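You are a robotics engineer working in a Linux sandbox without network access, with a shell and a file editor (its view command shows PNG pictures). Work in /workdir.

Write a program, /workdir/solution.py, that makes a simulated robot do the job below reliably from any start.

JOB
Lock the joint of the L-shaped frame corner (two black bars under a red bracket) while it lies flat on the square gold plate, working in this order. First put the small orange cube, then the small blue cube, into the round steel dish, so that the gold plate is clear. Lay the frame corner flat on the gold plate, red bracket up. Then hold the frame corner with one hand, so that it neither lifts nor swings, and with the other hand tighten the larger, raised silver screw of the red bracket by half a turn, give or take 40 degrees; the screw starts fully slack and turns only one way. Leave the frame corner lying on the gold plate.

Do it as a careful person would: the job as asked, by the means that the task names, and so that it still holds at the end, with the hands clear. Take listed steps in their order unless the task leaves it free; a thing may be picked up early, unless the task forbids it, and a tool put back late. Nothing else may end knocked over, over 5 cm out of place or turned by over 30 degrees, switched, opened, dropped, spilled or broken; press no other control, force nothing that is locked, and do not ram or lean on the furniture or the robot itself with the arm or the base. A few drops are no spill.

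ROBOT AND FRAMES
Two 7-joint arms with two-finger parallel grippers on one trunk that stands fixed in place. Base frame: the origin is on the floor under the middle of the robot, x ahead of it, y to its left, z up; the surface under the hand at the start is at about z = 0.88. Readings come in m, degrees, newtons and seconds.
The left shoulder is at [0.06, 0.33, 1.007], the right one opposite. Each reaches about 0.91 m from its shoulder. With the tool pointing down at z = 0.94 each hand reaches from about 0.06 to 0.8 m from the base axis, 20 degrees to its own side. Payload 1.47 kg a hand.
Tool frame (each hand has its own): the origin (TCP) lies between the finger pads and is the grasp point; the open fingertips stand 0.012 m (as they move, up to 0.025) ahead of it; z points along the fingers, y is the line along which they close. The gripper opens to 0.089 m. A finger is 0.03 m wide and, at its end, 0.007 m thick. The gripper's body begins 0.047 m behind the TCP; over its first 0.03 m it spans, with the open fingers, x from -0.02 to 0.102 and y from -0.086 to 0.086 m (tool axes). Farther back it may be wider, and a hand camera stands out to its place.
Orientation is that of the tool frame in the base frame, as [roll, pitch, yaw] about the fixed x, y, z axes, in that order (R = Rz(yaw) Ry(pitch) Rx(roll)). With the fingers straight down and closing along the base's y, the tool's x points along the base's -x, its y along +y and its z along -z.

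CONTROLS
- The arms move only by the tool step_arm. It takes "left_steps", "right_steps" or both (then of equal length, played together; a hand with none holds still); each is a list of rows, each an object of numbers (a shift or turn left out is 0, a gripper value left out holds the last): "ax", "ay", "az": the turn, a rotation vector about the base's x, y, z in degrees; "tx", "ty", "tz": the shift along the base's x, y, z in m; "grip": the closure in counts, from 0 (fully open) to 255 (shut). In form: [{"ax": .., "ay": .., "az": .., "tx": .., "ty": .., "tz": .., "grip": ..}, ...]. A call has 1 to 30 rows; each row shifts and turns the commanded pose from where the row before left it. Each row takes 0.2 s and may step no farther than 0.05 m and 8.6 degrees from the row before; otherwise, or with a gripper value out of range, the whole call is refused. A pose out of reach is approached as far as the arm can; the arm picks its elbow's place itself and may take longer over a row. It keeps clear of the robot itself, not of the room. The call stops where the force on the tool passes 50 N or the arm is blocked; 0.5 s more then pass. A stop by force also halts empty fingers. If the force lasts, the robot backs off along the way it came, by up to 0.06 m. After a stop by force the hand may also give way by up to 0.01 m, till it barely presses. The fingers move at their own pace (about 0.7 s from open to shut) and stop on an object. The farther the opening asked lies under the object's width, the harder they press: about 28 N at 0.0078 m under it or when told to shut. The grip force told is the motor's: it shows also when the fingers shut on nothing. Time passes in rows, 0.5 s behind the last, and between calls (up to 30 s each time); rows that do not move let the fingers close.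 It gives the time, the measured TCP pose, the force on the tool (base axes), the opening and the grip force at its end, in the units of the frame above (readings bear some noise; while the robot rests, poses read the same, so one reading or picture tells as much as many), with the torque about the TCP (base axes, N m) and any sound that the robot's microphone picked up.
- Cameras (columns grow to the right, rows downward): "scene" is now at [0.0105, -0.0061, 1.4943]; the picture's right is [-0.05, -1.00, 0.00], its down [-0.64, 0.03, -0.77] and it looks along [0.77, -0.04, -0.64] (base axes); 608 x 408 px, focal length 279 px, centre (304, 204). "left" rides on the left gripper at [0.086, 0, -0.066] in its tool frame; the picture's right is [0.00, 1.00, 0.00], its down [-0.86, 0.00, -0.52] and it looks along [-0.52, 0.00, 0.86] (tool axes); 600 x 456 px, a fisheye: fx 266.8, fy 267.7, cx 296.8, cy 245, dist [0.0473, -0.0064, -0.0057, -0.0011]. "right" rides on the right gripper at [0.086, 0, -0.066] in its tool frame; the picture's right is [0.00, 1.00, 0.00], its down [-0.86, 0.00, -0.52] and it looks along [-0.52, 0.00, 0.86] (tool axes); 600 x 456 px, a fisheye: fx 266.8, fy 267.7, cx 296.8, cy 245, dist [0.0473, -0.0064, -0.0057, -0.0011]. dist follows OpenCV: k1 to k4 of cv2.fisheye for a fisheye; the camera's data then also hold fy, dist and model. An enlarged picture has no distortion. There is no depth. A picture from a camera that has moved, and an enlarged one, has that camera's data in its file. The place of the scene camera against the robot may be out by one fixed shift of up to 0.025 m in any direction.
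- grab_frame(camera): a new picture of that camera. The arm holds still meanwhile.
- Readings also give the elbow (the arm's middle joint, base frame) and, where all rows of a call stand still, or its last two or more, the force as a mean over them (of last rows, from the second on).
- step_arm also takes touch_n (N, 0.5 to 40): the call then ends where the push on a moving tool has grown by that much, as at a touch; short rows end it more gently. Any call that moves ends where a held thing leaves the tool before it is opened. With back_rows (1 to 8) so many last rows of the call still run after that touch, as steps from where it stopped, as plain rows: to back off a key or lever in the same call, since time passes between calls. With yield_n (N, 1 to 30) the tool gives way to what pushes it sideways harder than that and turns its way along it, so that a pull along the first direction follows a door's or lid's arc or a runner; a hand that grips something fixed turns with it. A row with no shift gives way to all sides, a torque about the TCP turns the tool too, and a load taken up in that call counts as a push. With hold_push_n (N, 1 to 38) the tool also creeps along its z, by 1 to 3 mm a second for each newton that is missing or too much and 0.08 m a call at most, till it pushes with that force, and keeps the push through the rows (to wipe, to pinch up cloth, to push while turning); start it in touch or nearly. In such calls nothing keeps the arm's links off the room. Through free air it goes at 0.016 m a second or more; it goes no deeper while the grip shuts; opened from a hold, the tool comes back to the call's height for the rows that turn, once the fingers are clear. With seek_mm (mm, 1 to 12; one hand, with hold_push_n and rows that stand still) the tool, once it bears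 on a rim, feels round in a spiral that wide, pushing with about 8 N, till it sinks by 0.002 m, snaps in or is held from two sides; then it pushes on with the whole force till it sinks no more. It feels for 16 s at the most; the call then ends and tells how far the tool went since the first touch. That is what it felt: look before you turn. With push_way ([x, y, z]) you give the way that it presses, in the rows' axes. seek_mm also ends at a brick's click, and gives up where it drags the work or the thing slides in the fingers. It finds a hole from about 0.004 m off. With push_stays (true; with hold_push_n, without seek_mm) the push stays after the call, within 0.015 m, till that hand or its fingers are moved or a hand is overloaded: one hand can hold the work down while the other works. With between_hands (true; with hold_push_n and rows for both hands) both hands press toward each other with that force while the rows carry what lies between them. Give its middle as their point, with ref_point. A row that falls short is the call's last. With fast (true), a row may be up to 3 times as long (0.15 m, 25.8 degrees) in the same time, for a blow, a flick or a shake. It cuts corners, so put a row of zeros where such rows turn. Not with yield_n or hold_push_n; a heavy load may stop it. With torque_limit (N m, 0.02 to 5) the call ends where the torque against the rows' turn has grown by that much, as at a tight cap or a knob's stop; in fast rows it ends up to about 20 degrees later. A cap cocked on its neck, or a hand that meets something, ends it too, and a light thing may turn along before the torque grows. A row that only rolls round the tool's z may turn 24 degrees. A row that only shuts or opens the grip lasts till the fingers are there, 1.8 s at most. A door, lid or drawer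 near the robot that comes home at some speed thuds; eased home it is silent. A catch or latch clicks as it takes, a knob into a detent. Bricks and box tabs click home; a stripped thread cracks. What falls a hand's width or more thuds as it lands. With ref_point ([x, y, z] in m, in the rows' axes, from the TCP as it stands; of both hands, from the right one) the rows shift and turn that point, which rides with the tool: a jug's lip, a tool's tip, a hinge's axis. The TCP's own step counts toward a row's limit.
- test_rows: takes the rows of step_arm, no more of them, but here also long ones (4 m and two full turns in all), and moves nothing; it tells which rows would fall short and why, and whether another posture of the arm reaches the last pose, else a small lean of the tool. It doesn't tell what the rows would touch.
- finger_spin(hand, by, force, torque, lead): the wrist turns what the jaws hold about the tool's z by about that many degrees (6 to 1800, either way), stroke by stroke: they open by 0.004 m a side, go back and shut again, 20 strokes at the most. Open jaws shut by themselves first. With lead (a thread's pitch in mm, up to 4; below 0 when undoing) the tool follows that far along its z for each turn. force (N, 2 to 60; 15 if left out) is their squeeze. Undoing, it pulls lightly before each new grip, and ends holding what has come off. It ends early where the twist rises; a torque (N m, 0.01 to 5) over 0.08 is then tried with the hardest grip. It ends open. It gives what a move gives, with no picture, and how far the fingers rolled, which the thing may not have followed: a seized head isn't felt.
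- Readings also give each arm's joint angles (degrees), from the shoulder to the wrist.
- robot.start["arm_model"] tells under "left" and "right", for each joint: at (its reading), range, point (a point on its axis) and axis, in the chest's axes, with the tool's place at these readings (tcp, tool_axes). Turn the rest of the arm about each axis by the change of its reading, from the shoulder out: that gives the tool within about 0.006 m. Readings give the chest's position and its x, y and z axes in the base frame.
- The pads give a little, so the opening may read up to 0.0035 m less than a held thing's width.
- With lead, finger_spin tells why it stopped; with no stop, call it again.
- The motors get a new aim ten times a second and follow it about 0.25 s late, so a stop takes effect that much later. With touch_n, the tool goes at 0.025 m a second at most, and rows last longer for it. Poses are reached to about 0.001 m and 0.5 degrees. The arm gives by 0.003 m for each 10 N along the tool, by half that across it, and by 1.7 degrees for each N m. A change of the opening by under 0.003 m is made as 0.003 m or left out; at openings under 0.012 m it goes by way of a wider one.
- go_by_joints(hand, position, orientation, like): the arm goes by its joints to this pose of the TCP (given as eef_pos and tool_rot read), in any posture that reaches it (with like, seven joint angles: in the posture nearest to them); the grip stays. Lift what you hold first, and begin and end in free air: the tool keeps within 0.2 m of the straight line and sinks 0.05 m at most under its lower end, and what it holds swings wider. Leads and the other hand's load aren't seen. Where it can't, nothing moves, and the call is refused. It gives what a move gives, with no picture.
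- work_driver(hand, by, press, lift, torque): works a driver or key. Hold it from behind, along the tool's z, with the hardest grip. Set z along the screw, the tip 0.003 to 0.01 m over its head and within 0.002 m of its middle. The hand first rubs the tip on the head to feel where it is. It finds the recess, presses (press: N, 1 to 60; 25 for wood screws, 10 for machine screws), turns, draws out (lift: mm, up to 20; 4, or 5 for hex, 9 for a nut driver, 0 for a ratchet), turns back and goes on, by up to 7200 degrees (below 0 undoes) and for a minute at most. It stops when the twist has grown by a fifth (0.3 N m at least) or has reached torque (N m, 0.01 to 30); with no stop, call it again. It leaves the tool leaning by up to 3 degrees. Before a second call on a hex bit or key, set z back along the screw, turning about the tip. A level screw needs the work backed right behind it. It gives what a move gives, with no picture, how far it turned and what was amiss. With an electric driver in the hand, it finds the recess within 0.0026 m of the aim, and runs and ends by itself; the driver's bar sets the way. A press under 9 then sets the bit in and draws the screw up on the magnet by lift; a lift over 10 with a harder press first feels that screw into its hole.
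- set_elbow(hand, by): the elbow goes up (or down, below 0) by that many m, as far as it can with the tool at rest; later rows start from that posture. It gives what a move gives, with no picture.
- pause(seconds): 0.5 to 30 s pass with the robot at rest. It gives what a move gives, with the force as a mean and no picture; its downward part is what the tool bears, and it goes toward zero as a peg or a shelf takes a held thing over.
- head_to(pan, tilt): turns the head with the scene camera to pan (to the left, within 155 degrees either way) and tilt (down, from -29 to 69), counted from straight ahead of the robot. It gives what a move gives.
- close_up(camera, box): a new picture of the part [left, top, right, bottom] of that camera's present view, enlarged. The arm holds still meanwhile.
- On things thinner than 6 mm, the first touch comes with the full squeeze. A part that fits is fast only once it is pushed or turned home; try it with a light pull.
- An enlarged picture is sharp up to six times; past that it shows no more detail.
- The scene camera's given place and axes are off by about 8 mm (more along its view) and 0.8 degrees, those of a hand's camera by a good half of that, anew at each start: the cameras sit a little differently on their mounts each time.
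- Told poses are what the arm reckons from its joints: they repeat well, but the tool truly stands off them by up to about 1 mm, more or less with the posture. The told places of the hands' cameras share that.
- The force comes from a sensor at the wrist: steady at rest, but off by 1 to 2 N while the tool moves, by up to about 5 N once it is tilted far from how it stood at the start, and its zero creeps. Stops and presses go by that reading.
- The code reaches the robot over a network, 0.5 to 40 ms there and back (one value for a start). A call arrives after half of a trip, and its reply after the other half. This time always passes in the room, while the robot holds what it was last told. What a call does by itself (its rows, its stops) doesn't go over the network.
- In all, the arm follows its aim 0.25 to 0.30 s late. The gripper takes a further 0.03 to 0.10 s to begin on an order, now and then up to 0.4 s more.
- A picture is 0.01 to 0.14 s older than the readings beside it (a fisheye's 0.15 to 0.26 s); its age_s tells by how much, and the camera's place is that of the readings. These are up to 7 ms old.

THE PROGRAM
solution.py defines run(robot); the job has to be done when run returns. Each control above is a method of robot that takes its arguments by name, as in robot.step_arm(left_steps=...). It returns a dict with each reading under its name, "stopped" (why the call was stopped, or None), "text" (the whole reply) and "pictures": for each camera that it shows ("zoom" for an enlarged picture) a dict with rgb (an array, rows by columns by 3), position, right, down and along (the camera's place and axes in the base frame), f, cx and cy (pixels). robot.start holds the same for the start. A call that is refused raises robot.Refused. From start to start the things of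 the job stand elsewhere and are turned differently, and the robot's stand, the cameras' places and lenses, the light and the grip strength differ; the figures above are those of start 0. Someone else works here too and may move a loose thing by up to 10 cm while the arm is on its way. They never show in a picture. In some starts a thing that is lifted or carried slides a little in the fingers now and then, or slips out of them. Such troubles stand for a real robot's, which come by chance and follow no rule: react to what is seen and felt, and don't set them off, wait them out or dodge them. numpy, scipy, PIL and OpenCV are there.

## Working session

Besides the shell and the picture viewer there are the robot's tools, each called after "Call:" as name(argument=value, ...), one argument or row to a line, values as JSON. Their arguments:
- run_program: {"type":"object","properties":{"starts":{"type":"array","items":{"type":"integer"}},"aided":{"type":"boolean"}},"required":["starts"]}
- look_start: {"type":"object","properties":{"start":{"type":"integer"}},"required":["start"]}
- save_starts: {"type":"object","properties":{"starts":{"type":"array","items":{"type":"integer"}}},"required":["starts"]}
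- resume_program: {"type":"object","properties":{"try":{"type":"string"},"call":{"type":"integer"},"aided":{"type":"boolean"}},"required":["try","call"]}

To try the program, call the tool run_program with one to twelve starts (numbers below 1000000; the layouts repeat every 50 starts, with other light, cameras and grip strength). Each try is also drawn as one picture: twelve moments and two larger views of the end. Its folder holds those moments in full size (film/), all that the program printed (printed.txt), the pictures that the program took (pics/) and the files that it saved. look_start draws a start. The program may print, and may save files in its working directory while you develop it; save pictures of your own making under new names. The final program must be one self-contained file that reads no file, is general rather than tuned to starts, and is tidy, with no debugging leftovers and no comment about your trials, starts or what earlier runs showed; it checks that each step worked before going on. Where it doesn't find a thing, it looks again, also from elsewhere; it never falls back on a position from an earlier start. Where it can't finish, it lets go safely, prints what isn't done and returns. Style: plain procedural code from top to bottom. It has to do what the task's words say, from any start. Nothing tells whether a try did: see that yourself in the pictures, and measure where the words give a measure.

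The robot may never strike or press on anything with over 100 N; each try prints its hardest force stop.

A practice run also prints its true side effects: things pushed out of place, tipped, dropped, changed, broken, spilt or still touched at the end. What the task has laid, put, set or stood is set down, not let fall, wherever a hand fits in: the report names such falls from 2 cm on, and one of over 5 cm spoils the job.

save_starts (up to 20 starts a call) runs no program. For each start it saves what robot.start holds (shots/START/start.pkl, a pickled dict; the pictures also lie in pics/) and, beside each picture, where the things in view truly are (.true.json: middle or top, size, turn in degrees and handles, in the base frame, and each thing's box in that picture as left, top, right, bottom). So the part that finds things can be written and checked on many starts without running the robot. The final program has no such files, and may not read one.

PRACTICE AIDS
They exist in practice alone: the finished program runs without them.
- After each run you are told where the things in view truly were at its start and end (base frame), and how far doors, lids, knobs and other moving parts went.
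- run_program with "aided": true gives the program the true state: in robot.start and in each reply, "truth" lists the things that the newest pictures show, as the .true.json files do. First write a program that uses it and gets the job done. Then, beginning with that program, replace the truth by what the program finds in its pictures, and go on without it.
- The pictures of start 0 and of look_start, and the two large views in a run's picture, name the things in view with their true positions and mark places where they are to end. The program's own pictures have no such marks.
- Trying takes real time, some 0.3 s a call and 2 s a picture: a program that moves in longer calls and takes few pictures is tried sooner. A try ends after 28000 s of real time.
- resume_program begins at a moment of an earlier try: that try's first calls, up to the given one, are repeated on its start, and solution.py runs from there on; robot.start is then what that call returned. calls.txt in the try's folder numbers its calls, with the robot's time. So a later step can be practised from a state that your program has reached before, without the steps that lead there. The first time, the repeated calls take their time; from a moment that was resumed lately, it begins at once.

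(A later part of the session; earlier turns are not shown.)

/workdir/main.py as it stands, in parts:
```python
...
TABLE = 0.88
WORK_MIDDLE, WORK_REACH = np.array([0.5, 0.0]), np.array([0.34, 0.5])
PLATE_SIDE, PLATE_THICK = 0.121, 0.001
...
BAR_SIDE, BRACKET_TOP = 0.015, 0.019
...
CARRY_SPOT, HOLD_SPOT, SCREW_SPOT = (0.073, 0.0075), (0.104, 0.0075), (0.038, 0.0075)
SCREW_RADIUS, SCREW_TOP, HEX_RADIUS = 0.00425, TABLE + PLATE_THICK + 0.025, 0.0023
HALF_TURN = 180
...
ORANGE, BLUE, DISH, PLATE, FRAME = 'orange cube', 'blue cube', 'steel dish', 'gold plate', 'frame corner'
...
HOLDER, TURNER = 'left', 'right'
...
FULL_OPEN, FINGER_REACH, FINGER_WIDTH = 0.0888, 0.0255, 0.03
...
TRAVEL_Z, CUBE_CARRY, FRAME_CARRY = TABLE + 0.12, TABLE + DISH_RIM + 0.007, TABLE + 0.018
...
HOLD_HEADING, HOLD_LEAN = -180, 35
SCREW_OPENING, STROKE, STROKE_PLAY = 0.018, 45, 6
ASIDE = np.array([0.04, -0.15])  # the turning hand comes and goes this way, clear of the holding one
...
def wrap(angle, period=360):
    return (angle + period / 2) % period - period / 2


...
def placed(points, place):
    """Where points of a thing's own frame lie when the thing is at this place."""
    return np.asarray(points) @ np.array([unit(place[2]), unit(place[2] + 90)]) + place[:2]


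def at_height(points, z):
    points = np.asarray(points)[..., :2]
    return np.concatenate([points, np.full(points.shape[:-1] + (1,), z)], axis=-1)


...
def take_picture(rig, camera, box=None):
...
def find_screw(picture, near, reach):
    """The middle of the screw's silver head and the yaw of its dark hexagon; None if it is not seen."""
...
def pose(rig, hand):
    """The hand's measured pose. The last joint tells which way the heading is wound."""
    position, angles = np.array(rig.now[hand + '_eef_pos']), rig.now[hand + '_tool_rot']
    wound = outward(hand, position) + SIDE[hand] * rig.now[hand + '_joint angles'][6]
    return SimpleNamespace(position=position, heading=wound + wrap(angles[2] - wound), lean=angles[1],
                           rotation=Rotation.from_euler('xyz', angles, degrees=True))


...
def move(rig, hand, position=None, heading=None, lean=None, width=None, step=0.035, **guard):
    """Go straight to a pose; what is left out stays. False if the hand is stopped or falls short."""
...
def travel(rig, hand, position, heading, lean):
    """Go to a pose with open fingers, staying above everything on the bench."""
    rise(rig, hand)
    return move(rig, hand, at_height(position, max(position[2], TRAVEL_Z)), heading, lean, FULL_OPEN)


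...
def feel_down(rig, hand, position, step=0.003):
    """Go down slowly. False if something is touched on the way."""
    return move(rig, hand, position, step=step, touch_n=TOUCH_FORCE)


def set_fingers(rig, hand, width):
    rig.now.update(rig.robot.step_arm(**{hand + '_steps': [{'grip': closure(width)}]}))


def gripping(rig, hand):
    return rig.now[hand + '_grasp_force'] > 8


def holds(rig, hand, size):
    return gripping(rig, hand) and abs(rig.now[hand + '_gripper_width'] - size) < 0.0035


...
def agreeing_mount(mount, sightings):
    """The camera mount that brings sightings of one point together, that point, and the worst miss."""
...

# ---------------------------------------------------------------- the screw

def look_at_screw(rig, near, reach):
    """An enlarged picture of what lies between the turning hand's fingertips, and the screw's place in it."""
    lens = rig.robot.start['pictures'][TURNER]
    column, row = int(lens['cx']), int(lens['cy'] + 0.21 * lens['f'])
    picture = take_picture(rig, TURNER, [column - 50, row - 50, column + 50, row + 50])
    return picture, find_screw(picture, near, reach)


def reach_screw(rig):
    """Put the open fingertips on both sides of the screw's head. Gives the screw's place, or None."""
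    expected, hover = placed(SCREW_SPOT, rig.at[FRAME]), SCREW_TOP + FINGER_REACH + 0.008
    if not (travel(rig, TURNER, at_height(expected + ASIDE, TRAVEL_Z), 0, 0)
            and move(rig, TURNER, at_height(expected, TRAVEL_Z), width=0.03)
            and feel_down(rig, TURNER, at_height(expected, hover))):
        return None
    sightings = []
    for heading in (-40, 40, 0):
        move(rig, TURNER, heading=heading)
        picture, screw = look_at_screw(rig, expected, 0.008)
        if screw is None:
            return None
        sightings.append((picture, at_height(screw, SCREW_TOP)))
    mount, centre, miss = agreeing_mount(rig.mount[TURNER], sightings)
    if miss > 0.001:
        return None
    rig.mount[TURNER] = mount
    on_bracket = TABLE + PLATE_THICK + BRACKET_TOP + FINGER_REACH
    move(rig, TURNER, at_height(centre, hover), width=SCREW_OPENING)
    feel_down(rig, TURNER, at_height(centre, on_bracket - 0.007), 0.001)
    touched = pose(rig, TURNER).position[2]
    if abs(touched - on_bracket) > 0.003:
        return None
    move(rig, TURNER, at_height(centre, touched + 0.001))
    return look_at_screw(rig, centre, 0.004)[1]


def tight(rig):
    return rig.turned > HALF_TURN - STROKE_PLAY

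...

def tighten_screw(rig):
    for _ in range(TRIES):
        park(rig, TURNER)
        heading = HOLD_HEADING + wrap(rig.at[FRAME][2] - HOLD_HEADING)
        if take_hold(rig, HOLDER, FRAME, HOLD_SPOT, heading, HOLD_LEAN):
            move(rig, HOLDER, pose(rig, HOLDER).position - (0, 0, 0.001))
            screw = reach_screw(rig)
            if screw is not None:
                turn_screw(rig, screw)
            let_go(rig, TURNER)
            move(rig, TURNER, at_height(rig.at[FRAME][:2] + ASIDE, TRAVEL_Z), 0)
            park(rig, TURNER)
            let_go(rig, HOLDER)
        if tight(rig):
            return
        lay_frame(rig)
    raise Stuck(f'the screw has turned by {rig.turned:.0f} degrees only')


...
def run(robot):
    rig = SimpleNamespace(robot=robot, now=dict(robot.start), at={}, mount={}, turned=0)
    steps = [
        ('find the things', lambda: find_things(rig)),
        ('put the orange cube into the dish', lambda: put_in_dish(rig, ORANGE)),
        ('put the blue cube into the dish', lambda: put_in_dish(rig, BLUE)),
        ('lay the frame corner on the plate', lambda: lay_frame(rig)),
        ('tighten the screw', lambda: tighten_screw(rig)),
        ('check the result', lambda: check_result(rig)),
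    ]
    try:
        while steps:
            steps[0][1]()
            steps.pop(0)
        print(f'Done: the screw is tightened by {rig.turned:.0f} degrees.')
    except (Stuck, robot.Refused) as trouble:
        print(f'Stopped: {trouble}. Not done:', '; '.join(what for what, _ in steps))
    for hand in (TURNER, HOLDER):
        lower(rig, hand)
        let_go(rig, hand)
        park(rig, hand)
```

```bash
cd /workdir && python3 - <<'EOF'
s=open('main.py').read()
s=s.replace("WORK_MIDDLE, WORK_REACH = np.array([0.5, 0.0]), np.array([0.34, 0.5])","WORK_MIDDLE, WORK_REACH = np.array([0.51, -0.07]), np.array([0.33, 0.41])")
a=s.index("# ---------------------------------------------------------------- the screw")
b=s.index("def tighten_screw(rig):")
new='''# ---------------------------------------------------------------- the screw

def look_at_screw(rig, near, reach):
    """An enlarged picture of what lies between the turning hand's fingertips, and the screw's place in it."""
    lens = rig.robot.start['pictures'][TURNER]
    column, row = int(lens['cx']), int(lens['cy'] + 0.21 * lens['f'])
    picture = take_picture(rig, TURNER, [column - 50, row - 50, column + 50, row + 50])
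    return picture, find_screw(picture, near, reach)


def read_screw(rig):
    """Add to the count what the hexagon has turned since it was last seen. Gives its yaw, or None."""
    screw = look_at_screw(rig, pose(rig, TURNER).position, 0.004)[1]
    if screw is None:
        return None
    hexagon = screw[2] - rig.at[FRAME][2]
    if rig.hexagon is not None:
        rig.turned += rig.swept / 2 + wrap(rig.hexagon - hexagon - rig.swept / 2, 60)
    rig.hexagon, rig.swept = hexagon, 0
    return screw[2]


def reach_screw(rig):
    """Put the open fingertips on both sides of the screw's head, just over the bracket. False if that fails."""
    expected, hover = placed(SCREW_SPOT, rig.at[FRAME]), SCREW_TOP + FINGER_REACH + 0.008
    if not (travel(rig, TURNER, at_height(expected + ASIDE, TRAVEL_Z), 0, 0)
            and move(rig, TURNER, at_height(expected, TRAVEL_Z), width=0.03)
            and feel_down(rig, TURNER, at_height(expected, hover))):
        return False
    sightings = []
    for heading in (-40, 40, 0):
        move(rig, TURNER, heading=heading)
        picture, screw = look_at_screw(rig, expected, 0.008)
        if screw is None:
            return False
        sightings.append((picture, at_height(screw, SCREW_TOP)))
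    mount, centre, miss = agreeing_mount(rig.mount[TURNER], sightings)
    if miss > 0.001:
        return False
    rig.mount[TURNER] = mount
    on_bracket = TABLE + PLATE_THICK + BRACKET_TOP + FINGER_REACH
    move(rig, TURNER, at_height(centre, hover), width=SCREW_OPENING)
    feel_down(rig, TURNER, at_height(centre, on_bracket - 0.007), 0.001)
    touched = pose(rig, TURNER).position[2]
    return abs(touched - on_bracket) < 0.003 and move(rig, TURNER, at_height(centre, touched + 0.001))


def roll(rig, turn):
    """Turn the turning hand briskly on the spot. False if it is stopped."""
    count = 1 + int(abs(turn) / 23)
    rig.now.update(rig.robot.step_arm(**{TURNER + '_steps': [{'az': turn / count}] * count}))
    return not rig.now['stopped']


def tight(rig):
    return rig.turned > HALF_TURN - STROKE_LAG


def turn_screw(rig):
    """Turn clockwise in strokes shorter than the hexagon's 60 degrees, reading off how far each has got."""
    for _ in range(MOST_STROKES):
        yaw = read_screw(rig)
        if yaw is None or tight(rig):
            return
        # The head follows the jaws best when they shut parallel to the hexagon's sides.
        if not roll(rig, STROKE / 2 + wrap(yaw - STROKE / 2, 60) - pose(rig, TURNER).heading):
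            return
        set_fingers(rig, TURNER, 0)
        if not (holds(rig, TURNER, 2 * SCREW_RADIUS, 0.0015) and holds(rig, HOLDER, BAR_SIDE)):
            return
        rig.swept = min(STROKE, HALF_TURN - rig.turned + STROKE_LAG)
        roll(rig, -rig.swept)
        set_fingers(rig, TURNER, SCREW_OPENING)


'''
s=s[:a]+new+s[b:]
s=s.replace('''            screw = reach_screw(rig)
            if screw is not None:
                turn_screw(rig, screw)
''','''            if reach_screw(rig):
                turn_screw(rig)
''')
s=s.replace("SCREW_OPENING, STROKE, STROKE_PLAY = 0.018, 45, 6","SCREW_OPENING, STROKE, STROKE_LAG, MOST_STROKES = 0.018, 45, 8, 15")
s=s.replace('''def holds(rig, hand, size):
    return gripping(rig, hand) and abs(rig.now[hand + '_gripper_width'] - size) < 0.0035''','''def holds(rig, hand, size, play=0.0035):
    return gripping(rig, hand) and abs(rig.now[hand + '_gripper_width'] - size) < play''')
s=s.replace("at={}, mount={}, turned=0)","at={}, mount={}, hexagon=None, swept=0, turned=0)")
open('main.py','w').write(s)
EOF
cat main.py harness.py > solution.py; python3 tv.py 2>&1 | grep -A1 scene
```

```text
('blue cube', 'scene') n ok 20 match [0.71 0.77] contr [0.53 0.64] err [21.89 42.15] yaw 3.7 t 0.11
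('frame corner', 'left') n ok 20 match [0.67 0.74] contr [0.76 0.9 ] err [ 5.83 13.66] yaw 1.9 t 0.78
--
('frame corner', 'scene') n ok 20 match [0.59 0.75] contr [0.58 0.76] err [20.13 38.3 ] yaw 2.3 t 0.77
('gold plate', 'left') n ok 20 match [0.52 0.61] contr [0.85 0.98] err [4.55 8.26] yaw 0.8 t 0.15
--
('gold plate', 'scene') n ok 20 match [0.41 0.5 ] contr [0.59 0.81] err [22.   41.07] yaw 1.7 t 0.14
('orange cube', 'left') n ok 20 match [0.86 0.89] contr [0.94 0.96] err [5.08 8.73] yaw 2.2 t 0.13
--
('orange cube', 'scene') n ok 20 match [0.77 0.79] contr [0.79 0.89] err [23.25 41.25] yaw 7.8 t 0.11
('steel dish', 'left') n ok 20 match [0.62 0.77] contr [0.45 0.64] err [ 3.9  11.77] yaw 0.0 t 0.06
--
('steel dish', 'scene') n ok 19 match [0.62 0.73] contr [0.32 0.48] err [26.27 46.16] yaw 0.0 t 0.05
    bad [(0.0, 0.6, 0.31, 62.57)]
```

Call:
run_program(
  starts=[7,1,3,4,5,6],
  aided=true,
)

```text
start 7: the program ran to its end; ended at 300 s after 196 calls; force stops 0; side effects: none; picture: runs/021_start7/film.png
truly, at the start (base frame, m): orange test cube middle [0.52, 0.02, 0.891], turned -90.0 degrees; steel parts dish middle [0.723, 0.02, 0.901], turned -174.0 degrees; blue test cube middle [0.48, 0.08, 0.891], turned -90.0 degrees; frame corner middle [0.527, -0.114, 0.889], turned 24.0 degrees; gold build plate top [0.5, 0.05, 0.881], turned -90.0 degrees; gold build plate middle [0.5, 0.05, 0.881], turned -90.0 degrees; spares case latch middle [0.656, -0.28, 0.965], slid to 0.0 (shut 0.0, open 0.026); spares case lid middle [0.716, -0.323, 0.977], turned to -0.0 degrees (shut 0.0, open 96.0)
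truly, at the end (base frame, m): orange test cube middle [0.746, 0.008, 0.904], turned -26.0 degrees; steel parts dish middle [0.723, 0.02, 0.901], turned -174.0 degrees; blue test cube middle [0.7, 0.03, 0.904], turned -115.0 degrees; frame corner middle [0.499, 0.048, 0.891], turned -179.0 degrees; gold build plate top [0.5, 0.05, 0.881], turned -90.0 degrees; frame corner screw middle [0.521, 0.079, 0.903], turned to 176.1 degrees (shut 0.0, open 1440.0); spares case latch middle [0.656, -0.28, 0.965], slid to 0.0 (shut 0.0, open 0.026); glass wash jar middle [0.64, 0.47, 0.925], turned -90.0 degrees
truly, parts that move: spares case latch slides from 0 (shut) to 26 (open) mm: 0 at the start, 0 to 0 on the way, 0 at the end; spares case lid turns from 0 (shut) to 96 (open) degrees: -0 at the start, -0 to -0 on the way, -0 at the end; frame corner screw turns from 0 (shut) to 1440 (open) degrees: 0 at the start, 0 to 176.1 on the way, 176.1 at the end; filament dryer dial turns from 0 (shut) to 180 (open) degrees: 0 at the start, 0 to 0 on the way, 0 at the end; printer door turns from 0 (shut) to 100 (open) degrees: 57.1 at the start, 57.1 to 57.1 on the way, 57.1 at the end
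2, -0.5] holder 0.0148 [-0.3, -1.4, 0.4] [0.13, 0.12, 0.1]
146 fingers [0.5208, 0.0791, 0.9268] 0.0183 0.1 F [-0.1, -0.3, -0.5] holder 0.0148 [-0.1, -1.3, 0.6] [0.16, 0.14, 0.13]
  148_zoom screw OK  m 0.76 q 1.72 d 0.22 [ 0.5204  0.0794 26.0531] err [-0.6  0.4] true 34.5 turned 0.0
150 fingers [0.5207, 0.0787, 0.9268] 0.0086 27.8 F [-0.2, 0.0, -0.4] holder 0.0148 [-0.1, -1.7, 0.4] [0.2, 0.1, 0.13]
152 fingers [0.5207, 0.0789, 0.9268] 0.0175 0.1 F [0.1, -0.1, -0.3] holder 0.0148 [-0.3, -1.4, 0.1] [0.18, 0.07, 0.14]
  154_zoom screw OK  m 0.45 q 1.48 d 0.16 [ 0.5203  0.0793 -5.7658] err [-0.7  0.3] true 64.7 turned 35.9
156 fingers [0.5207, 0.0791, 0.9273] 0.0086 27.8 F [0.0, -0.1, -0.2] holder 0.0148 [0.0, -1.4, 0.2] [0.19, 0.1, 0.14]
158 fingers [0.5208, 0.0787, 0.9263] 0.0183 0.1 F [0.0, -0.1, -0.5] holder 0.0148 [-0.3, -1.4, 0.3] [0.19, 0.09, 0.15]
  160_zoom screw OK  m 0.76 q 1.70 d 0.21 [ 0.5204  0.0795 20.7336] err [-0.6  0.5] true 99.9 turned 67.8
162 fingers [0.5204, 0.079, 0.9262] 0.0086 28.1 F [-0.1, -0.3, -0.4] holder 0.0148 [-0.4, -1.4, 0.4] [0.16, 0.09, 0.15]
164 fingers [0.5206, 0.0791, 0.9262] 0.0183 0.1 F [0.1, -0.5, -0.4] holder 0.0148 [-0.4, -1.3, 0.3] [0.17, 0.08, 0.13]
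  166_zoom screw OK  m 0.52 q 1.42 d 0.25 [ 0.5201  0.0796 42.0126] err [-0.9  0.6] true 137.0 turned 101.3
168 fingers [0.5206, 0.0787, 0.9268] 0.0086 28.0 F [-0.4, -0.3, 0.0] holder 0.0148 [-0.2, -1.5, 0.5] [0.15, 0.06, 0.13]
170 fingers [0.5203, 0.0789, 0.9269] 0.0183 0.0 F [-0.1, -0.2, -0.5] holder 0.0148 [-0.4, -1.3, 0.4] [0.18, 0.06, 0.13]
  172_zoom screw OK  m 0.62 q 1.69 d 0.27 [0.5204 0.0794 4.6944] err [-0.6  0.4] true 176.1 turned 140.0
  180_left gold plate OK  m 0.44 c 0.65 [0.5005 0.0494] 0.1 err [ 0.5 -0.6] yaw 0.1
  183_left frame corner OK  m 0.66 c 0.93 [0.4982 0.0474] 181.2 err [-0.8 -0.6] yaw 0.2
  186_left steel dish OK  m 0.76 c 0.81 [0.7229 0.0193] 1.9 err [-0.1 -0.7] yaw 0.0
  189_left orange cube OK  m 0.84 c 0.99 [0.7457 0.008 ] 65.6 err [-0.3 -0. ] yaw 1.6
  192_left steel dish OK  m 0.76 c 0.80 [0.7233 0.0196] -0.2 err [ 0.3 -0.4] yaw 0.0
  195_left blue cube OK  m 0.83 c 0.99 [0.6987 0.0299] 64.7 err [-1.3 -0.1] yaw -0.3
Done: the screw is tightened by 177 degrees.
195 lower right [] -> 1.1210738589132228 [0.2807, -0.4005, 1.1491] h -0 l 0 w 0.0889 0.0 F [-0.1, -0.4, -0.4] T [0.07, -0.04, 0.0] elb 1.25
195 lower left [] -> 1.0019169595080386 [0.6302, 0.0617, 1.0335] h -25 l -20 w 0.0889 0.0 F [-0.4, -0.7, 0.0] T [0.08, -0.06, 0.05] elb 1.28

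start 1: the program ran to its end; ended at 335 s after 215 calls; force stops 0; side effects: none; picture: runs/021_start1/film.png
truly, at the start (base frame, m): orange test cube middle [0.47, -0.03, 0.891], turned -90.0 degrees; steel parts dish middle [0.621, -0.079, 0.901], turned -27.0 degrees; blue test cube middle [0.43, 0.03, 0.891], turned -90.0 degrees; frame corner middle [0.356, -0.202, 0.889], turned -155.0 degrees; gold build plate top [0.45, 0.0, 0.881], turned -90.0 degrees; frame corner screw middle [0.363, -0.165, 0.902], turned to 0.0 degrees (shut 0.0, open 1440.0); spares case latch middle [0.606, -0.33, 0.965], slid to 0.0 (shut 0.0, open 0.026); gold build plate middle [0.45, 0.0, 0.881], turned -90.0 degrees; spares case lid middle [0.666, -0.373, 0.977], turned to -0.0 degrees (shut 0.0, open 96.0); spares case middle [0.664, -0.371, 0.924], turned -125.0 degrees
truly, at the end (base frame, m): orange test cube middle [0.646, -0.068, 0.904], turned -66.0 degrees; steel parts dish middle [0.621, -0.079, 0.901], turned -27.0 degrees; blue test cube middle [0.6, -0.089, 0.904], turned -66.0 degrees; frame corner middle [0.451, 0.001, 0.891], turned 179.0 degrees; gold build plate top [0.45, 0.0, 0.881], turned -90.0 degrees; frame corner screw middle [0.473, 0.031, 0.903], turned to 182.5 degrees (shut 0.0, open 1440.0); spares case latch middle [0.606, -0.33, 0.965], slid to 0.0 (shut 0.0, open 0.026); glass wash jar middle [0.59, 0.42, 0.925], turned -90.0 degrees; spares case lid middle [0.666, -0.373, 0.977], turned to -0.0 degrees (shut 0.0, open 96.0); wire brush middle [0.59, 0.64, 0.9], turned -87.0 degrees
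truly, parts that move: frame corner screw turns from 0 (shut) to 1440 (open) degrees: 0 at the start, 0 to 182.5 on the way, 182.5 at the end; spares case latch slides from 0 (shut) to 26 (open) mm: 0 at the start, 0 to 0 on the way, 0 at the end; spares case lid turns from 0 (shut) to 96 (open) degrees: -0 at the start, -0 to -0 on the way, -0 at the end; filament dryer dial turns from 0 (shut) to 180 (open) degrees: 0 at the start, 0 to 0 on the way, 0 at the end
7.8 F [0.6, 0.0, 0.2] holder 0.0147 [-1.3, 0.2, 1.0] [0.04, -0.1, 0.0]
164 fingers [0.4739, 0.0305, 0.9258] 0.0185 0.0 F [0.6, 0.0, 0.2] holder 0.0147 [-1.1, 0.4, 1.1] [0.02, -0.09, 0.02]
  166_zoom screw OK  m 0.92 q 1.89 d 0.20 [ 0.4737  0.0316 19.8973] err [0.7 0.6] true 39.1 turned 0.0
168 fingers [0.474, 0.0309, 0.9255] 0.0084 27.7 F [0.6, 0.3, 0.3] holder 0.0147 [-1.2, -0.1, 0.6] [-0.03, -0.11, -0.08]
170 fingers [0.474, 0.0306, 0.9255] 0.0185 0.2 F [0.5, -0.1, 0.2] holder 0.0147 [-1.2, 0.5, 0.9] [0.0, -0.11, -0.01]
  172_zoom screw OK  m 0.66 q 1.79 d 0.22 [ 0.4737  0.0312 42.0088] err [ 0.7 -0.8] true 76.8 turned 39.0
174 fingers [0.4736, 0.031, 0.9255] 0.0084 27.8 F [0.2, 0.4, 0.5] holder 0.0147 [-0.9, 0.1, 1.1] [-0.02, -0.06, -0.03]
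176 fingers [0.4738, 0.0307, 0.9255] 0.0185 0.1 F [0.5, -0.1, 0.2] holder 0.0147 [-1.1, 0.3, 1.1] [-0.02, -0.1, -0.03]
  178_zoom screw OK  m 1.17 q 1.89 d 0.20 [ 0.4734  0.0312 62.2782] err [0.4 0.2] true 116.4 turned 76.8
180 fingers [0.4736, 0.0309, 0.9255] 0.0084 27.6 F [0.5, 0.1, 0.4] holder 0.0147 [-1.2, 0.4, 1.0] [-0.07, -0.09, -0.03]
182 fingers [0.4737, 0.0306, 0.9256] 0.0185 0.1 F [0.5, -0.1, 0.3] holder 0.0147 [-1.1, 0.9, 0.9] [-0.05, -0.12, -0.04]
  184_zoom screw OK  m 0.92 q 1.89 d 0.20 [ 0.4736  0.0316 23.3652] err [ 0.6 -0.4] true 155.3 turned 116.6
186 fingers [0.4736, 0.0309, 0.9257] 0.0084 28.3 F [0.3, 0.3, 0.4] holder 0.0147 [-1.1, 0.1, 0.9] [-0.03, -0.09, -0.07]
188 fingers [0.4735, 0.0307, 0.9257] 0.0185 0.0 F [0.6, -0.1, 0.2] holder 0.0147 [-0.8, 0.5, 0.9] [-0.04, -0.1, -0.04]
  190_zoom screw OK  m 1.14 q 1.90 d 0.21 [ 0.4736  0.0312 -3.5848] err [0.6 0.2] true 182.5 turned 155.5
  198_left gold plate OK  m 0.48 c 0.71 [0.4504 0.0001] 0.2 err [0.4 0.1] yaw 0.2
  201_left frame corner OK  m 0.64 c 0.93 [0.4509 0.0005] 178.9 err [-0.1 -0.5] yaw -0.1
  205_right steel dish OK  m 0.92 c 0.99 [ 0.623  -0.0774] 5.1 err [2.  1.6] yaw 0.0
  208_right orange cube OK  m 0.81 c 0.94 [ 0.6463 -0.0676] 24.4 err [0.3 0.4] yaw 0.4
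  211_right steel dish OK  m 0.92 c 0.99 [ 0.6229 -0.0774] -0.6 err [1.9 1.6] yaw 0.0
  214_right blue cube OK  m 0.81 c 0.93 [ 0.6013 -0.0881] 23.5 err [1.3 0.9] yaw -0.5
Done: the screw is tightened by 182 degrees.
214 lower right [] -> 1.025047795583498 [0.5726, -0.1, 1.0531] h 24 l 0 w 0.0889 0.0 F [0.7, -0.1, 0.4] T [0.01, 0.11, 0.01] elb 1.27
215 lower left [] -> 1.121447795583498 [0.2799, 0.4001, 1.1495] h 0 l 0 w 0.0889 0.0 F [-0.7, 0.2, -0.3] T [-0.02, -0.12, 0.0] elb 1.19

start 3: the program ran to its end; ended at 306 s after 197 calls; force stops 0; side effects: none; picture: runs/021_start3/film.png
truly, at the start (base frame, m): orange test cube middle [0.52, 0.02, 0.891], turned -90.0 degrees; steel parts dish middle [0.642, -0.064, 0.901], turned 93.0 degrees; blue test cube middle [0.48, 0.08, 0.891], turned -90.0 degrees; frame corner middle [0.503, -0.205, 0.889], turned 89.0 degrees; gold build plate top [0.5, 0.05, 0.881], turned -90.0 degrees; gold build plate middle [0.5, 0.05, 0.881], turned -90.0 degrees; spares case latch middle [0.656, -0.28, 0.965], slid to 0.0 (shut 0.0, open 0.026)
truly, at the end (base frame, m): orange test cube middle [0.667, -0.053, 0.904], turned -155.0 degrees; steel parts dish middle [0.642, -0.064, 0.901], turned 93.0 degrees; blue test cube middle [0.621, -0.074, 0.904], turned -66.0 degrees; frame corner middle [0.499, 0.049, 0.891], turned -179.0 degrees; gold build plate top [0.5, 0.05, 0.881], turned -90.0 degrees; frame corner screw middle [0.52, 0.081, 0.903], turned to 180.5 degrees (shut 0.0, open 1440.0); glass wash jar middle [0.64, 0.47, 0.925], turned -90.0 degrees; spares case latch middle [0.656, -0.28, 0.965], slid to 0.0 (shut 0.0, open 0.026)
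truly, parts that move: spares case latch slides from 0 (shut) to 26 (open) mm: 0 at the start, 0 to 0 on the way, 0 at the end; spares case lid turns from 0 (shut) to 96 (open) degrees: -0 at the start, -0 to -0 on the way, -0 at the end; frame corner screw turns from 0 (shut) to 1440 (open) degrees: 0 at the start, 0 to 180.5 on the way, 180.5 at the end; side camera turns from -40 (shut) to 40 (open) degrees: -0 at the start, -0 to -0 on the way, -0 at the end; filament dryer dial turns from 0 (shut) to 180 (open) degrees: 0 at the start, 0 to 0 on the way, 0 at the end; printer door turns from 0 (shut) to 100 (open) degrees: 57.1 at the start, 57.1 to 57.1 on the way, 57.1 at the end
 holder 0.0149 [-0.6, -0.3, 0.1] [-0.02, 0.02, -0.01]
146 fingers [0.5198, 0.0801, 0.9266] 0.0184 0.0 F [-0.9, 0.1, 0.4] holder 0.0149 [-0.1, 0.1, 0.0] [0.03, 0.04, 0.03]
  148_zoom screw OK  m 0.89 q 1.79 d 0.19 [ 0.5197  0.0811 24.653 ] err [-0.3  0.1] true 35.7 turned 0.0
150 fingers [0.5199, 0.0804, 0.9268] 0.0084 28.2 F [-0.8, 0.3, 0.4] holder 0.0149 [-0.1, -0.3, -0.3] [0.02, 0.01, -0.02]
152 fingers [0.52, 0.0803, 0.9268] 0.0184 0.0 F [-0.7, 0.0, 0.3] holder 0.0149 [-0.2, 0.0, -0.1] [0.01, 0.02, 0.0]
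  154_zoom screw OK  m 0.67 q 1.70 d 0.22 [ 0.5199  0.0809 49.4654] err [-0.1 -0.1] true 70.9 turned 35.5
156 fingers [0.5201, 0.0802, 0.9269] 0.0084 27.4 F [-1.0, 0.0, 0.4] holder 0.0149 [-0.1, 0.0, -0.2] [0.0, 0.03, 0.01]
158 fingers [0.52, 0.0802, 0.9268] 0.0184 0.0 F [-0.7, 0.1, 0.3] holder 0.0149 [-0.2, -0.1, -0.1] [0.01, 0.0, -0.02]
  160_zoom screw OK  m 0.70 q 1.66 d 0.21 [ 0.5195  0.0806 10.5011] err [-0.5 -0.4] true 109.0 turned 70.7
162 fingers [0.5193, 0.0802, 0.9267] 0.0084 28.0 F [-0.8, 0.4, 0.4] holder 0.0152 [-0.3, -0.4, -0.2] [0.04, -0.02, 0.03]
164 fingers [0.5197, 0.0802, 0.9267] 0.0184 0.0 F [-0.7, 0.1, 0.4] holder 0.0152 [-0.3, 0.0, -0.2] [0.04, -0.02, 0.04]
  166_zoom screw OK  m 0.97 q 1.84 d 0.19 [ 0.5197  0.0807 32.5264] err [-0.3 -0.3] true 147.7 turned 109.6
168 fingers [0.5199, 0.0802, 0.927] 0.0084 27.7 F [-0.4, 0.1, 0.4] holder 0.0152 [-0.4, -0.1, -0.3] [0.03, 0.01, 0.0]
170 fingers [0.5198, 0.0803, 0.9269] 0.0184 0.0 F [-0.6, 0.2, 0.3] holder 0.0152 [-0.5, -0.2, -0.1] [0.02, -0.02, -0.02]
  172_zoom screw OK  m 0.78 q 1.71 d 0.22 [0.5199 0.0805 0.049 ] err [-0.1 -0.5] true 180.5 turned 147.6
  180_left gold plate OK  m 0.44 c 0.67 [0.4993 0.049 ] 0.8 err [-0.7 -1. ] yaw 0.8
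  183_left frame corner OK  m 0.65 c 0.93 [0.4971 0.0491] 180.7 err [-1.9  0.1] yaw -0.3
  187_right steel dish OK  m 0.92 c 0.97 [ 0.6425 -0.063 ] 0.9 err [0.5 1. ] yaw 0.0
  190_right orange cube OK  m 0.85 c 1.00 [ 0.6665 -0.052 ] 24.6 err [-0.5  1. ] yaw -0.4
  193_right steel dish OK  m 0.92 c 0.97 [ 0.6423 -0.0628] 10.8 err [0.3 1.2] yaw 0.0
  196_right blue cube OK  m 0.82 c 0.94 [ 0.6206 -0.0737] 23.6 err [-0.4  0.3] yaw -0.4
Done: the screw is tightened by 180 degrees.
196 lower right [] -> 1.0253218100902193 [0.5926, -0.0858, 1.0534] h 24 l -0 w 0.0888 0.0 F [-0.6, 0.1, 0.4] T [-0.02, -0.08, -0.02] elb 1.26
197 lower left [] -> 1.1213218100902194 [0.2792, 0.4001, 1.1494] h 0 l 0 w 0.0888 0.0 F [-0.4, -0.3, -0.4] T [0.06, -0.04, -0.01] elb 1.24

start 4: the program ran to its end; ended at 434 s after 308 calls; force stops 0; side effects: none; picture: runs/021_start4/film.png
truly, at the start (base frame, m): orange test cube middle [0.47, -0.03, 0.891], turned -90.0 degrees; steel parts dish middle [0.631, -0.03, 0.901], turned 136.0 degrees; blue test cube middle [0.43, 0.03, 0.891], turned -90.0 degrees; frame corner middle [0.428, -0.234, 0.889], turned 21.0 degrees; gold build plate top [0.45, 0.0, 0.881], turned -90.0 degrees; frame corner screw middle [0.418, -0.271, 0.902], turned to -0.0 degrees (shut 0.0, open 1440.0); gold build plate middle [0.45, 0.0, 0.881], turned -90.0 degrees; spares case latch middle [0.606, -0.33, 0.965], slid to 0.0 (shut 0.0, open 0.026); spares case lid middle [0.666, -0.373, 0.977], turned to -0.0 degrees (shut 0.0, open 96.0)
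truly, at the end (base frame, m): orange test cube middle [0.651, -0.018, 0.904], turned -152.0 degrees; steel parts dish middle [0.631, -0.03, 0.901], turned 136.0 degrees; blue test cube middle [0.611, -0.04, 0.904], turned -62.0 degrees; frame corner middle [0.45, -0.003, 0.891], turned -180.0 degrees; gold build plate top [0.45, 0.0, 0.881], turned -90.0 degrees; frame corner screw middle [0.472, 0.028, 0.903], turned to 172.8 degrees (shut 0.0, open 1440.0); spares case latch middle [0.606, -0.33, 0.965], slid to 0.0 (shut 0.0, open 0.026); glass wash jar middle [0.59, 0.42, 0.925], turned -90.0 degrees; spares case lid middle [0.666, -0.373, 0.977], turned to -0.0 degrees (shut 0.0, open 96.0); wire brush middle [0.59, 0.64, 0.9], turned -87.0 degrees
truly, parts that move: frame corner screw turns from 0 (shut) to 1440 (open) degrees: -0 at the start, -0 to 172.8 on the way, 172.8 at the end; spares case latch slides from 0 (shut) to 26 (open) mm: 0 at the start, 0 to 0 on the way, 0 at the end; spares case lid turns from 0 (shut) to 96 (open) degrees: -0 at the start, -0 to -0 on the way, -0 at the end; filament dryer dial turns from 0 (shut) to 180 (open) degrees: 0 at the start, 0 to 0 on the way, 0 at the end; printer door turns from 0 (shut) to 100 (open) degrees: 57.1 at the start, 57.1 to 57.1 on the way, 57.1 at the end
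hold left ['frame corner'] -> True [0.3912, 0.0286, 0.9133] h -180 l 35 w 0.0152 21.7 F [0.5, 0.2, -0.1] T [-0.06, 0.06, -0.01] elb 1.30
  254_zoom screw OK  m 0.98 q 1.86 d 0.17 [ 0.4715  0.0288 25.0108] err [-0.5 -0.2] true 154.8 turned 141.6
  257_zoom screw OK  m 0.50 q 1.63 d 0.20 [ 0.4716  0.0288 25.8242] err [-0.4  0.8] true 154.8 turned 141.6
  260_zoom screw OK  m 0.86 q 1.78 d 0.20 [ 0.4715  0.0288 25.2305] err [-0.5  0.8] true 154.8 turned 141.6
  mount [-3.2  2.5  8.   4.  -0.6 -0.4] [0.4715 0.0289] miss 0.02
  265_zoom screw OK  m 0.89 q 1.80 d 0.20 [ 0.4713  0.0288 24.9095] err [-0.7  0.8] true 154.8 turned 141.6
267 fingers [0.4715, 0.0283, 0.9267] 0.0084 22.0 F [0.1, -0.4, 0.0] holder 0.0152 [0.5, 0.6, -0.6] [-0.04, 0.05, -0.01]
269 fingers [0.4714, 0.0284, 0.9269] 0.0181 0.1 F [0.2, -0.2, 0.0] holder 0.0152 [0.6, 0.1, -0.3] [-0.03, 0.11, -0.02]
  271_zoom screw OK  m 1.05 q 1.86 d 0.19 [ 0.4708  0.0289 15.446 ] err [-1.2  0.9] true 164.6 turned 155.1
273 fingers [0.4718, 0.0287, 0.9259] 0.0084 22.2 F [0.3, -0.9, 0.5] holder 0.0152 [0.7, 0.7, -0.4] [-0.04, 0.11, 0.0]
275 fingers [0.4719, 0.0284, 0.9261] 0.0181 0.1 F [0.2, 0.0, 0.1] holder 0.0152 [0.3, 0.0, -0.5] [-0.01, 0.06, -0.02]
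  277_zoom screw OK  m 1.07 q 1.86 d 0.19 [0.4709 0.0288 9.0783] err [-1.1  0.8] true 170.8 turned 164.5
279 fingers [0.4718, 0.0287, 0.9266] 0.0084 21.4 F [0.2, -0.5, 0.5] holder 0.0152 [0.4, 0.4, -0.4] [0.0, 0.08, 0.05]
281 fingers [0.4719, 0.0285, 0.9265] 0.0181 0.1 F [0.2, 0.0, 0.2] holder 0.0152 [0.4, 0.2, -0.1] [-0.03, 0.09, -0.03]
  283_zoom screw OK  m 1.13 q 1.86 d 0.18 [0.4708 0.0289 7.0242] err [-1.2  0.9] true 172.8 turned 170.9
  291_left gold plate OK  m 0.49 c 0.74 [ 0.4497 -0.0009] 89.6 err [-0.3 -0.9] yaw -0.4
  294_left frame corner OK  m 0.64 c 0.93 [ 0.4486 -0.0036] 180.8 err [-1.4 -0.6] yaw 0.8
  298_right steel dish OK  m 0.72 c 0.74 [ 0.6327 -0.028 ] 2.1 err [1.7 2. ] yaw 0.0
  301_right orange cube OK  m 0.84 c 0.99 [ 0.6519 -0.0176] 28.0 err [0.9 0.4] yaw -0.0
  304_right steel dish OK  m 0.73 c 0.75 [ 0.6326 -0.0282] 5.2 err [1.6 1.8] yaw 0.0
  307_right blue cube OK  m 0.83 c 0.96 [ 0.6124 -0.0395] 27.4 err [1.4 0.5] yaw -0.6
Done: the screw is tightened by 173 degrees.
307 lower right [] -> 1.0255738589132228 [0.5842, -0.0543, 1.0536] h 28 l 0 w 0.0887 0.0 F [0.3, -0.1, 0.3] T [0.01, 0.05, 0.0] elb 1.23
308 lower left [] -> 1.1219738589132224 [0.2805, 0.4005, 1.15] h 0 l 0 w 0.0887 0.1 F [0.3, 0.5, 0.0] T [-0.07, 0.06, 0.01] elb 1.20

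start 5: the program ran to its end; ended at 319 s after 216 calls; force stops 0; side effects: none; picture: runs/021_start5/film.png
truly, at the start (base frame, m): orange test cube middle [0.47, 0.02, 0.891], turned -90.0 degrees; steel parts dish middle [0.659, -0.057, 0.901], turned 158.0 degrees; blue test cube middle [0.43, 0.08, 0.891], turned -90.0 degrees; frame corner middle [0.38, -0.299, 0.889], turned -169.0 degrees; gold build plate top [0.45, 0.05, 0.881], turned -90.0 degrees; frame corner screw middle [0.396, -0.264, 0.902], turned to -0.0 degrees (shut 0.0, open 1440.0); spares case latch middle [0.606, -0.28, 0.965], slid to 0.0 (shut 0.0, open 0.026); gold build plate middle [0.45, 0.05, 0.881], turned -90.0 degrees; spares case lid middle [0.666, -0.323, 0.977], turned to -0.0 degrees (shut 0.0, open 96.0); spares case middle [0.664, -0.321, 0.924], turned -125.0 degrees
truly, at the end (base frame, m): orange test cube middle [0.681, -0.045, 0.904], turned -65.0 degrees; steel parts dish middle [0.659, -0.057, 0.901], turned 158.0 degrees; blue test cube middle [0.637, -0.066, 0.904], turned 25.0 degrees; frame corner middle [0.449, 0.049, 0.891], turned 180.0 degrees; gold build plate top [0.45, 0.05, 0.881], turned -90.0 degrees; frame corner screw middle [0.471, 0.08, 0.903], turned to 181.6 degrees (shut 0.0, open 1440.0); glass wash jar middle [0.59, 0.47, 0.925], turned -90.0 degrees; spares case latch middle [0.606, -0.28, 0.965], slid to 0.0 (shut 0.0, open 0.026); spares case lid middle [0.666, -0.323, 0.977], turned to -0.0 degrees (shut 0.0, open 96.0)
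truly, parts that move: frame corner screw turns from 0 (shut) to 1440 (open) degrees: -0 at the start, -0 to 181.6 on the way, 181.6 at the end; spares case latch slides from 0 (shut) to 26 (open) mm: 0 at the start, 0 to 0 on the way, 0 at the end; spares case lid turns from 0 (shut) to 96 (open) degrees: -0 at the start, -0 to -0 on the way, -0 at the end; printer door turns from 0 (shut) to 100 (open) degrees: 57.1 at the start, 57.1 to 57.1 on the way, 57.1 at the end; filament dryer dial turns from 0 (shut) to 180 (open) degrees: 0 at the start, 0 to 0 on the way, 0 at the end
, 0.8, -0.1] holder 0.0149 [-0.9, -1.1, 0.2] [0.07, 0.01, -0.05]
165 fingers [0.4709, 0.0795, 0.9263] 0.0185 0.1 F [0.3, -0.6, 0.1] holder 0.0149 [-0.7, 0.0, 0.0] [0.01, -0.01, 0.01]
  167_zoom screw OK  m 0.97 q 1.88 d 0.18 [ 0.4703  0.0804 22.1721] err [-0.7  0.4] true 37.7 turned 0.0
169 fingers [0.4709, 0.0798, 0.9266] 0.0083 24.7 F [0.7, -0.5, -0.1] holder 0.0149 [-0.9, 0.0, 0.3] [0.0, 0.01, 0.01]
171 fingers [0.471, 0.0797, 0.9265] 0.0185 0.1 F [0.3, -0.5, 0.0] holder 0.0149 [-0.6, -0.1, 0.2] [0.02, 0.02, 0.01]
  173_zoom screw OK  m 0.53 q 1.55 d 0.23 [  0.4704   0.0802 -14.597 ] err [-0.6  0.2] true 73.0 turned 37.5
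175 fingers [0.4706, 0.0794, 0.926] 0.0083 24.8 F [0.5, -0.4, -0.2] holder 0.0149 [-1.0, 0.0, 0.0] [0.0, -0.08, 0.0]
177 fingers [0.4707, 0.0792, 0.9265] 0.0185 0.1 F [0.3, -0.2, -0.2] holder 0.0149 [-0.8, 0.1, 0.0] [0.01, -0.03, 0.0]
  179_zoom screw OK  m 1.23 q 1.92 d 0.18 [0.4704 0.08   7.3796] err [-0.6 -0. ] true 112.2 turned 74.3
181 fingers [0.4708, 0.0793, 0.9264] 0.0083 25.3 F [0.4, 0.1, -0.2] holder 0.0149 [-0.7, -0.3, 0.0] [0.0, -0.02, -0.05]
183 fingers [0.471, 0.0793, 0.9264] 0.0185 0.1 F [0.3, -0.2, -0.1] holder 0.0149 [-0.9, 0.0, 0.0] [0.02, -0.05, 0.01]
  185_zoom screw OK  m 1.08 q 1.87 d 0.20 [ 0.4705  0.0801 29.4841] err [-0.5  0.1] true 150.0 turned 112.3
187 fingers [0.471, 0.0797, 0.9261] 0.0083 24.8 F [0.6, -0.4, 0.0] holder 0.0149 [-1.1, 0.1, 0.0] [0.04, -0.05, 0.02]
189 fingers [0.471, 0.0795, 0.9261] 0.0185 0.1 F [0.4, -0.4, 0.0] holder 0.0149 [-0.9, -0.1, 0.0] [0.03, -0.04, 0.01]
  191_zoom screw OK  m 1.15 q 1.90 d 0.19 [ 0.4703  0.08   58.0004] err [-0.7 -0. ] true 181.6 turned 150.2
  199_left gold plate OK  m 0.45 c 0.67 [0.4489 0.0494] -0.0 err [-1.1 -0.6] yaw -0.0
  202_left frame corner OK  m 0.66 c 0.93 [0.4476 0.0474] 180.1 err [-1.4 -1.6] yaw 0.1
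  206_right steel dish OK  m 0.83 c 0.90 [ 0.6595 -0.0549] 3.9 err [0.5 2.1] yaw 0.0
  209_right orange cube OK  m 0.85 c 0.99 [ 0.6813 -0.0443] 24.7 err [0.3 0.7] yaw -0.3
  212_right steel dish OK  m 0.83 c 0.91 [ 0.6593 -0.0553] 5.8 err [0.3 1.7] yaw 0.0
  215_right blue cube OK  m 0.83 c 0.95 [ 0.6361 -0.0654] 24.2 err [-0.9  0.6] yaw -0.8
Done: the screw is tightened by 182 degrees.
215 lower right [] -> 1.0249000000000001 [0.6088, -0.0779, 1.0529] h 25 l 0 w 0.0888 0.1 F [0.2, -0.3, 0.1] T [0.05, 0.02, 0.0] elb 1.24
216 lower left [] -> 1.1217218100902193 [0.2801, 0.4004, 1.1498] h 0 l 0 w 0.0888 0.0 F [-0.3, -0.2, -0.1] T [0.03, -0.04, 0.0] elb 1.23

start 6: the program ran to its end; ended at 312 s after 209 calls; force stops 0; side effects: none; picture: runs/021_start6/film.png
truly, at the start (base frame, m): orange test cube middle [0.47, 0.02, 0.891], turned -90.0 degrees; steel parts dish middle [0.668, 0.151, 0.901], turned 46.0 degrees; blue test cube middle [0.43, 0.08, 0.891], turned -90.0 degrees; frame corner middle [0.323, 0.035, 0.889], turned 99.0 degrees; gold build plate top [0.45, 0.05, 0.881], turned -90.0 degrees; frame corner screw middle [0.357, 0.018, 0.902], turned to 0.0 degrees (shut 0.0, open 1440.0); gold build plate middle [0.45, 0.05, 0.881], turned -90.0 degrees; spares case latch middle [0.606, -0.28, 0.965], slid to 0.0 (shut 0.0, open 0.026); spares case lid middle [0.666, -0.323, 0.977], turned to -0.0 degrees (shut 0.0, open 96.0)
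truly, at the end (base frame, m): orange test cube middle [0.692, 0.144, 0.904], turned -106.0 degrees; steel parts dish middle [0.668, 0.151, 0.901], turned 46.0 degrees; blue test cube middle [0.645, 0.159, 0.904], turned 164.0 degrees; frame corner middle [0.451, 0.049, 0.891], turned 179.0 degrees; gold build plate top [0.45, 0.05, 0.881], turned -90.0 degrees; frame corner screw middle [0.474, 0.08, 0.903], turned to 176.5 degrees (shut 0.0, open 1440.0); spares case latch middle [0.606, -0.28, 0.965], slid to 0.0 (shut 0.0, open 0.026); glass wash jar middle [0.59, 0.47, 0.925], turned -90.0 degrees; spares case lid middle [0.666, -0.323, 0.977], turned to -0.0 degrees (shut 0.0, open 96.0)
truly, parts that move: frame corner screw turns from 0 (shut) to 1440 (open) degrees: 0 at the start, 0 to 176.5 on the way, 176.5 at the end; spares case latch slides from 0 (shut) to 26 (open) mm: 0 at the start, 0 to 0 on the way, 0 at the end; spares case lid turns from 0 (shut) to 96 (open) degrees: -0 at the start, -0 to -0 on the way, -0 at the end; filament dryer dial turns from 0 (shut) to 180 (open) degrees: 0 at the start, 0 to 0 on the way, 0 at the end; filament dryer lid turns from 0 (shut) to 105 (open) degrees: -0 at the start, -0 to -0 on the way, -0 at the end
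.3 F [0.9, 0.7, -0.1] holder 0.0148 [0.3, -0.4, 0.3] [-0.07, 0.11, -0.12]
159 fingers [0.4745, 0.0788, 0.9259] 0.0183 0.0 F [0.5, -0.1, 0.0] holder 0.0148 [0.6, 0.2, 0.3] [-0.04, 0.09, -0.01]
  161_zoom screw OK  m 0.88 q 1.84 d 0.20 [ 0.4741  0.0793 22.7293] err [ 0.1 -0.7] true 36.3 turned 0.0
163 fingers [0.4743, 0.079, 0.926] 0.0084 27.6 F [-0.1, 1.4, 0.1] holder 0.0148 [1.1, -0.8, 0.2] [-0.1, 0.11, -0.16]
165 fingers [0.4744, 0.0788, 0.926] 0.0183 0.0 F [0.6, -0.1, 0.0] holder 0.0148 [0.7, 0.8, 0.1] [-0.11, 0.07, -0.07]
  167_zoom screw OK  m 0.62 q 1.64 d 0.25 [ 0.474   0.0794 47.2958] err [-0.  -0.6] true 70.5 turned 36.3
169 fingers [0.4738, 0.0794, 0.9256] 0.0084 27.9 F [-0.7, 0.5, 0.1] holder 0.0148 [1.0, 0.1, -0.1] [-0.08, 0.06, -0.05]
171 fingers [0.4745, 0.0788, 0.926] 0.0183 0.0 F [0.7, -0.4, -0.2] holder 0.0148 [0.6, 0.5, 0.1] [-0.08, 0.05, -0.05]
  173_zoom screw OK  m 0.98 q 1.81 d 0.20 [ 0.474   0.0793 10.7677] err [ 0.  -0.7] true 108.0 turned 71.7
175 fingers [0.4745, 0.079, 0.9261] 0.0084 27.8 F [0.1, 1.3, 0.2] holder 0.0148 [0.7, -0.8, 0.0] [-0.03, 0.08, -0.11]
177 fingers [0.4746, 0.0787, 0.926] 0.0183 0.1 F [0.4, -0.1, -0.2] holder 0.0151 [0.6, 0.2, 0.2] [-0.04, 0.06, -0.02]
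  179_zoom screw OK  m 0.95 q 1.81 d 0.22 [ 0.474   0.0791 32.8679] err [ 0.  -0.9] true 145.9 turned 108.3
181 fingers [0.474, 0.0795, 0.9253] 0.0084 27.9 F [-0.1, 0.5, -0.2] holder 0.0151 [1.1, 0.0, 0.4] [-0.1, 0.07, -0.11]
183 fingers [0.4741, 0.0793, 0.9259] 0.0183 0.0 F [0.7, -0.1, -0.2] holder 0.0151 [0.6, 0.2, 0.3] [-0.07, 0.05, -0.05]
  185_zoom screw OK  m 1.20 q 1.90 d 0.17 [ 0.4739  0.0791 61.9956] err [-0.1 -0.9] true 176.5 turned 146.2
  193_left gold plate OK  m 0.45 c 0.66 [0.4519 0.0497] 89.8 err [ 1.9 -0.3] yaw -0.2
  196_left frame corner OK  m 0.66 c 0.92 [0.4523 0.048 ] 179.2 err [ 1.3 -1. ] yaw 0.2
  199_left steel dish OK  m 0.91 c 0.98 [0.6679 0.1508] 6.2 err [-0.1 -0.2] yaw 0.0
  202_left orange cube OK  m 0.83 c 0.99 [0.6931 0.1438] 74.0 err [ 1.1 -0.2] yaw 0.0
  205_left steel dish OK  m 0.91 c 0.98 [0.6679 0.1508] 5.3 err [-0.1 -0.2] yaw 0.0
  208_left blue cube OK  m 0.81 c 0.95 [0.6462 0.1585] 73.0 err [ 1.2 -0.5] yaw -1.0 TILT 90
Done: the screw is tightened by 177 degrees.
208 lower right [] -> 1.1217738589132225 [0.2811, -0.4006, 1.1498] h 0 l -0 w 0.0887 0.1 F [0.0, -0.4, -0.1] T [0.03, 0.0, -0.01] elb 1.25
208 lower left [] -> 1.0257 [0.6168, 0.1671, 1.0537] h -16 l 0 w 0.0887 0.0 F [0.9, 0.3, 0.3] T [-0.03, 0.12, 0.0] elb 1.26
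```

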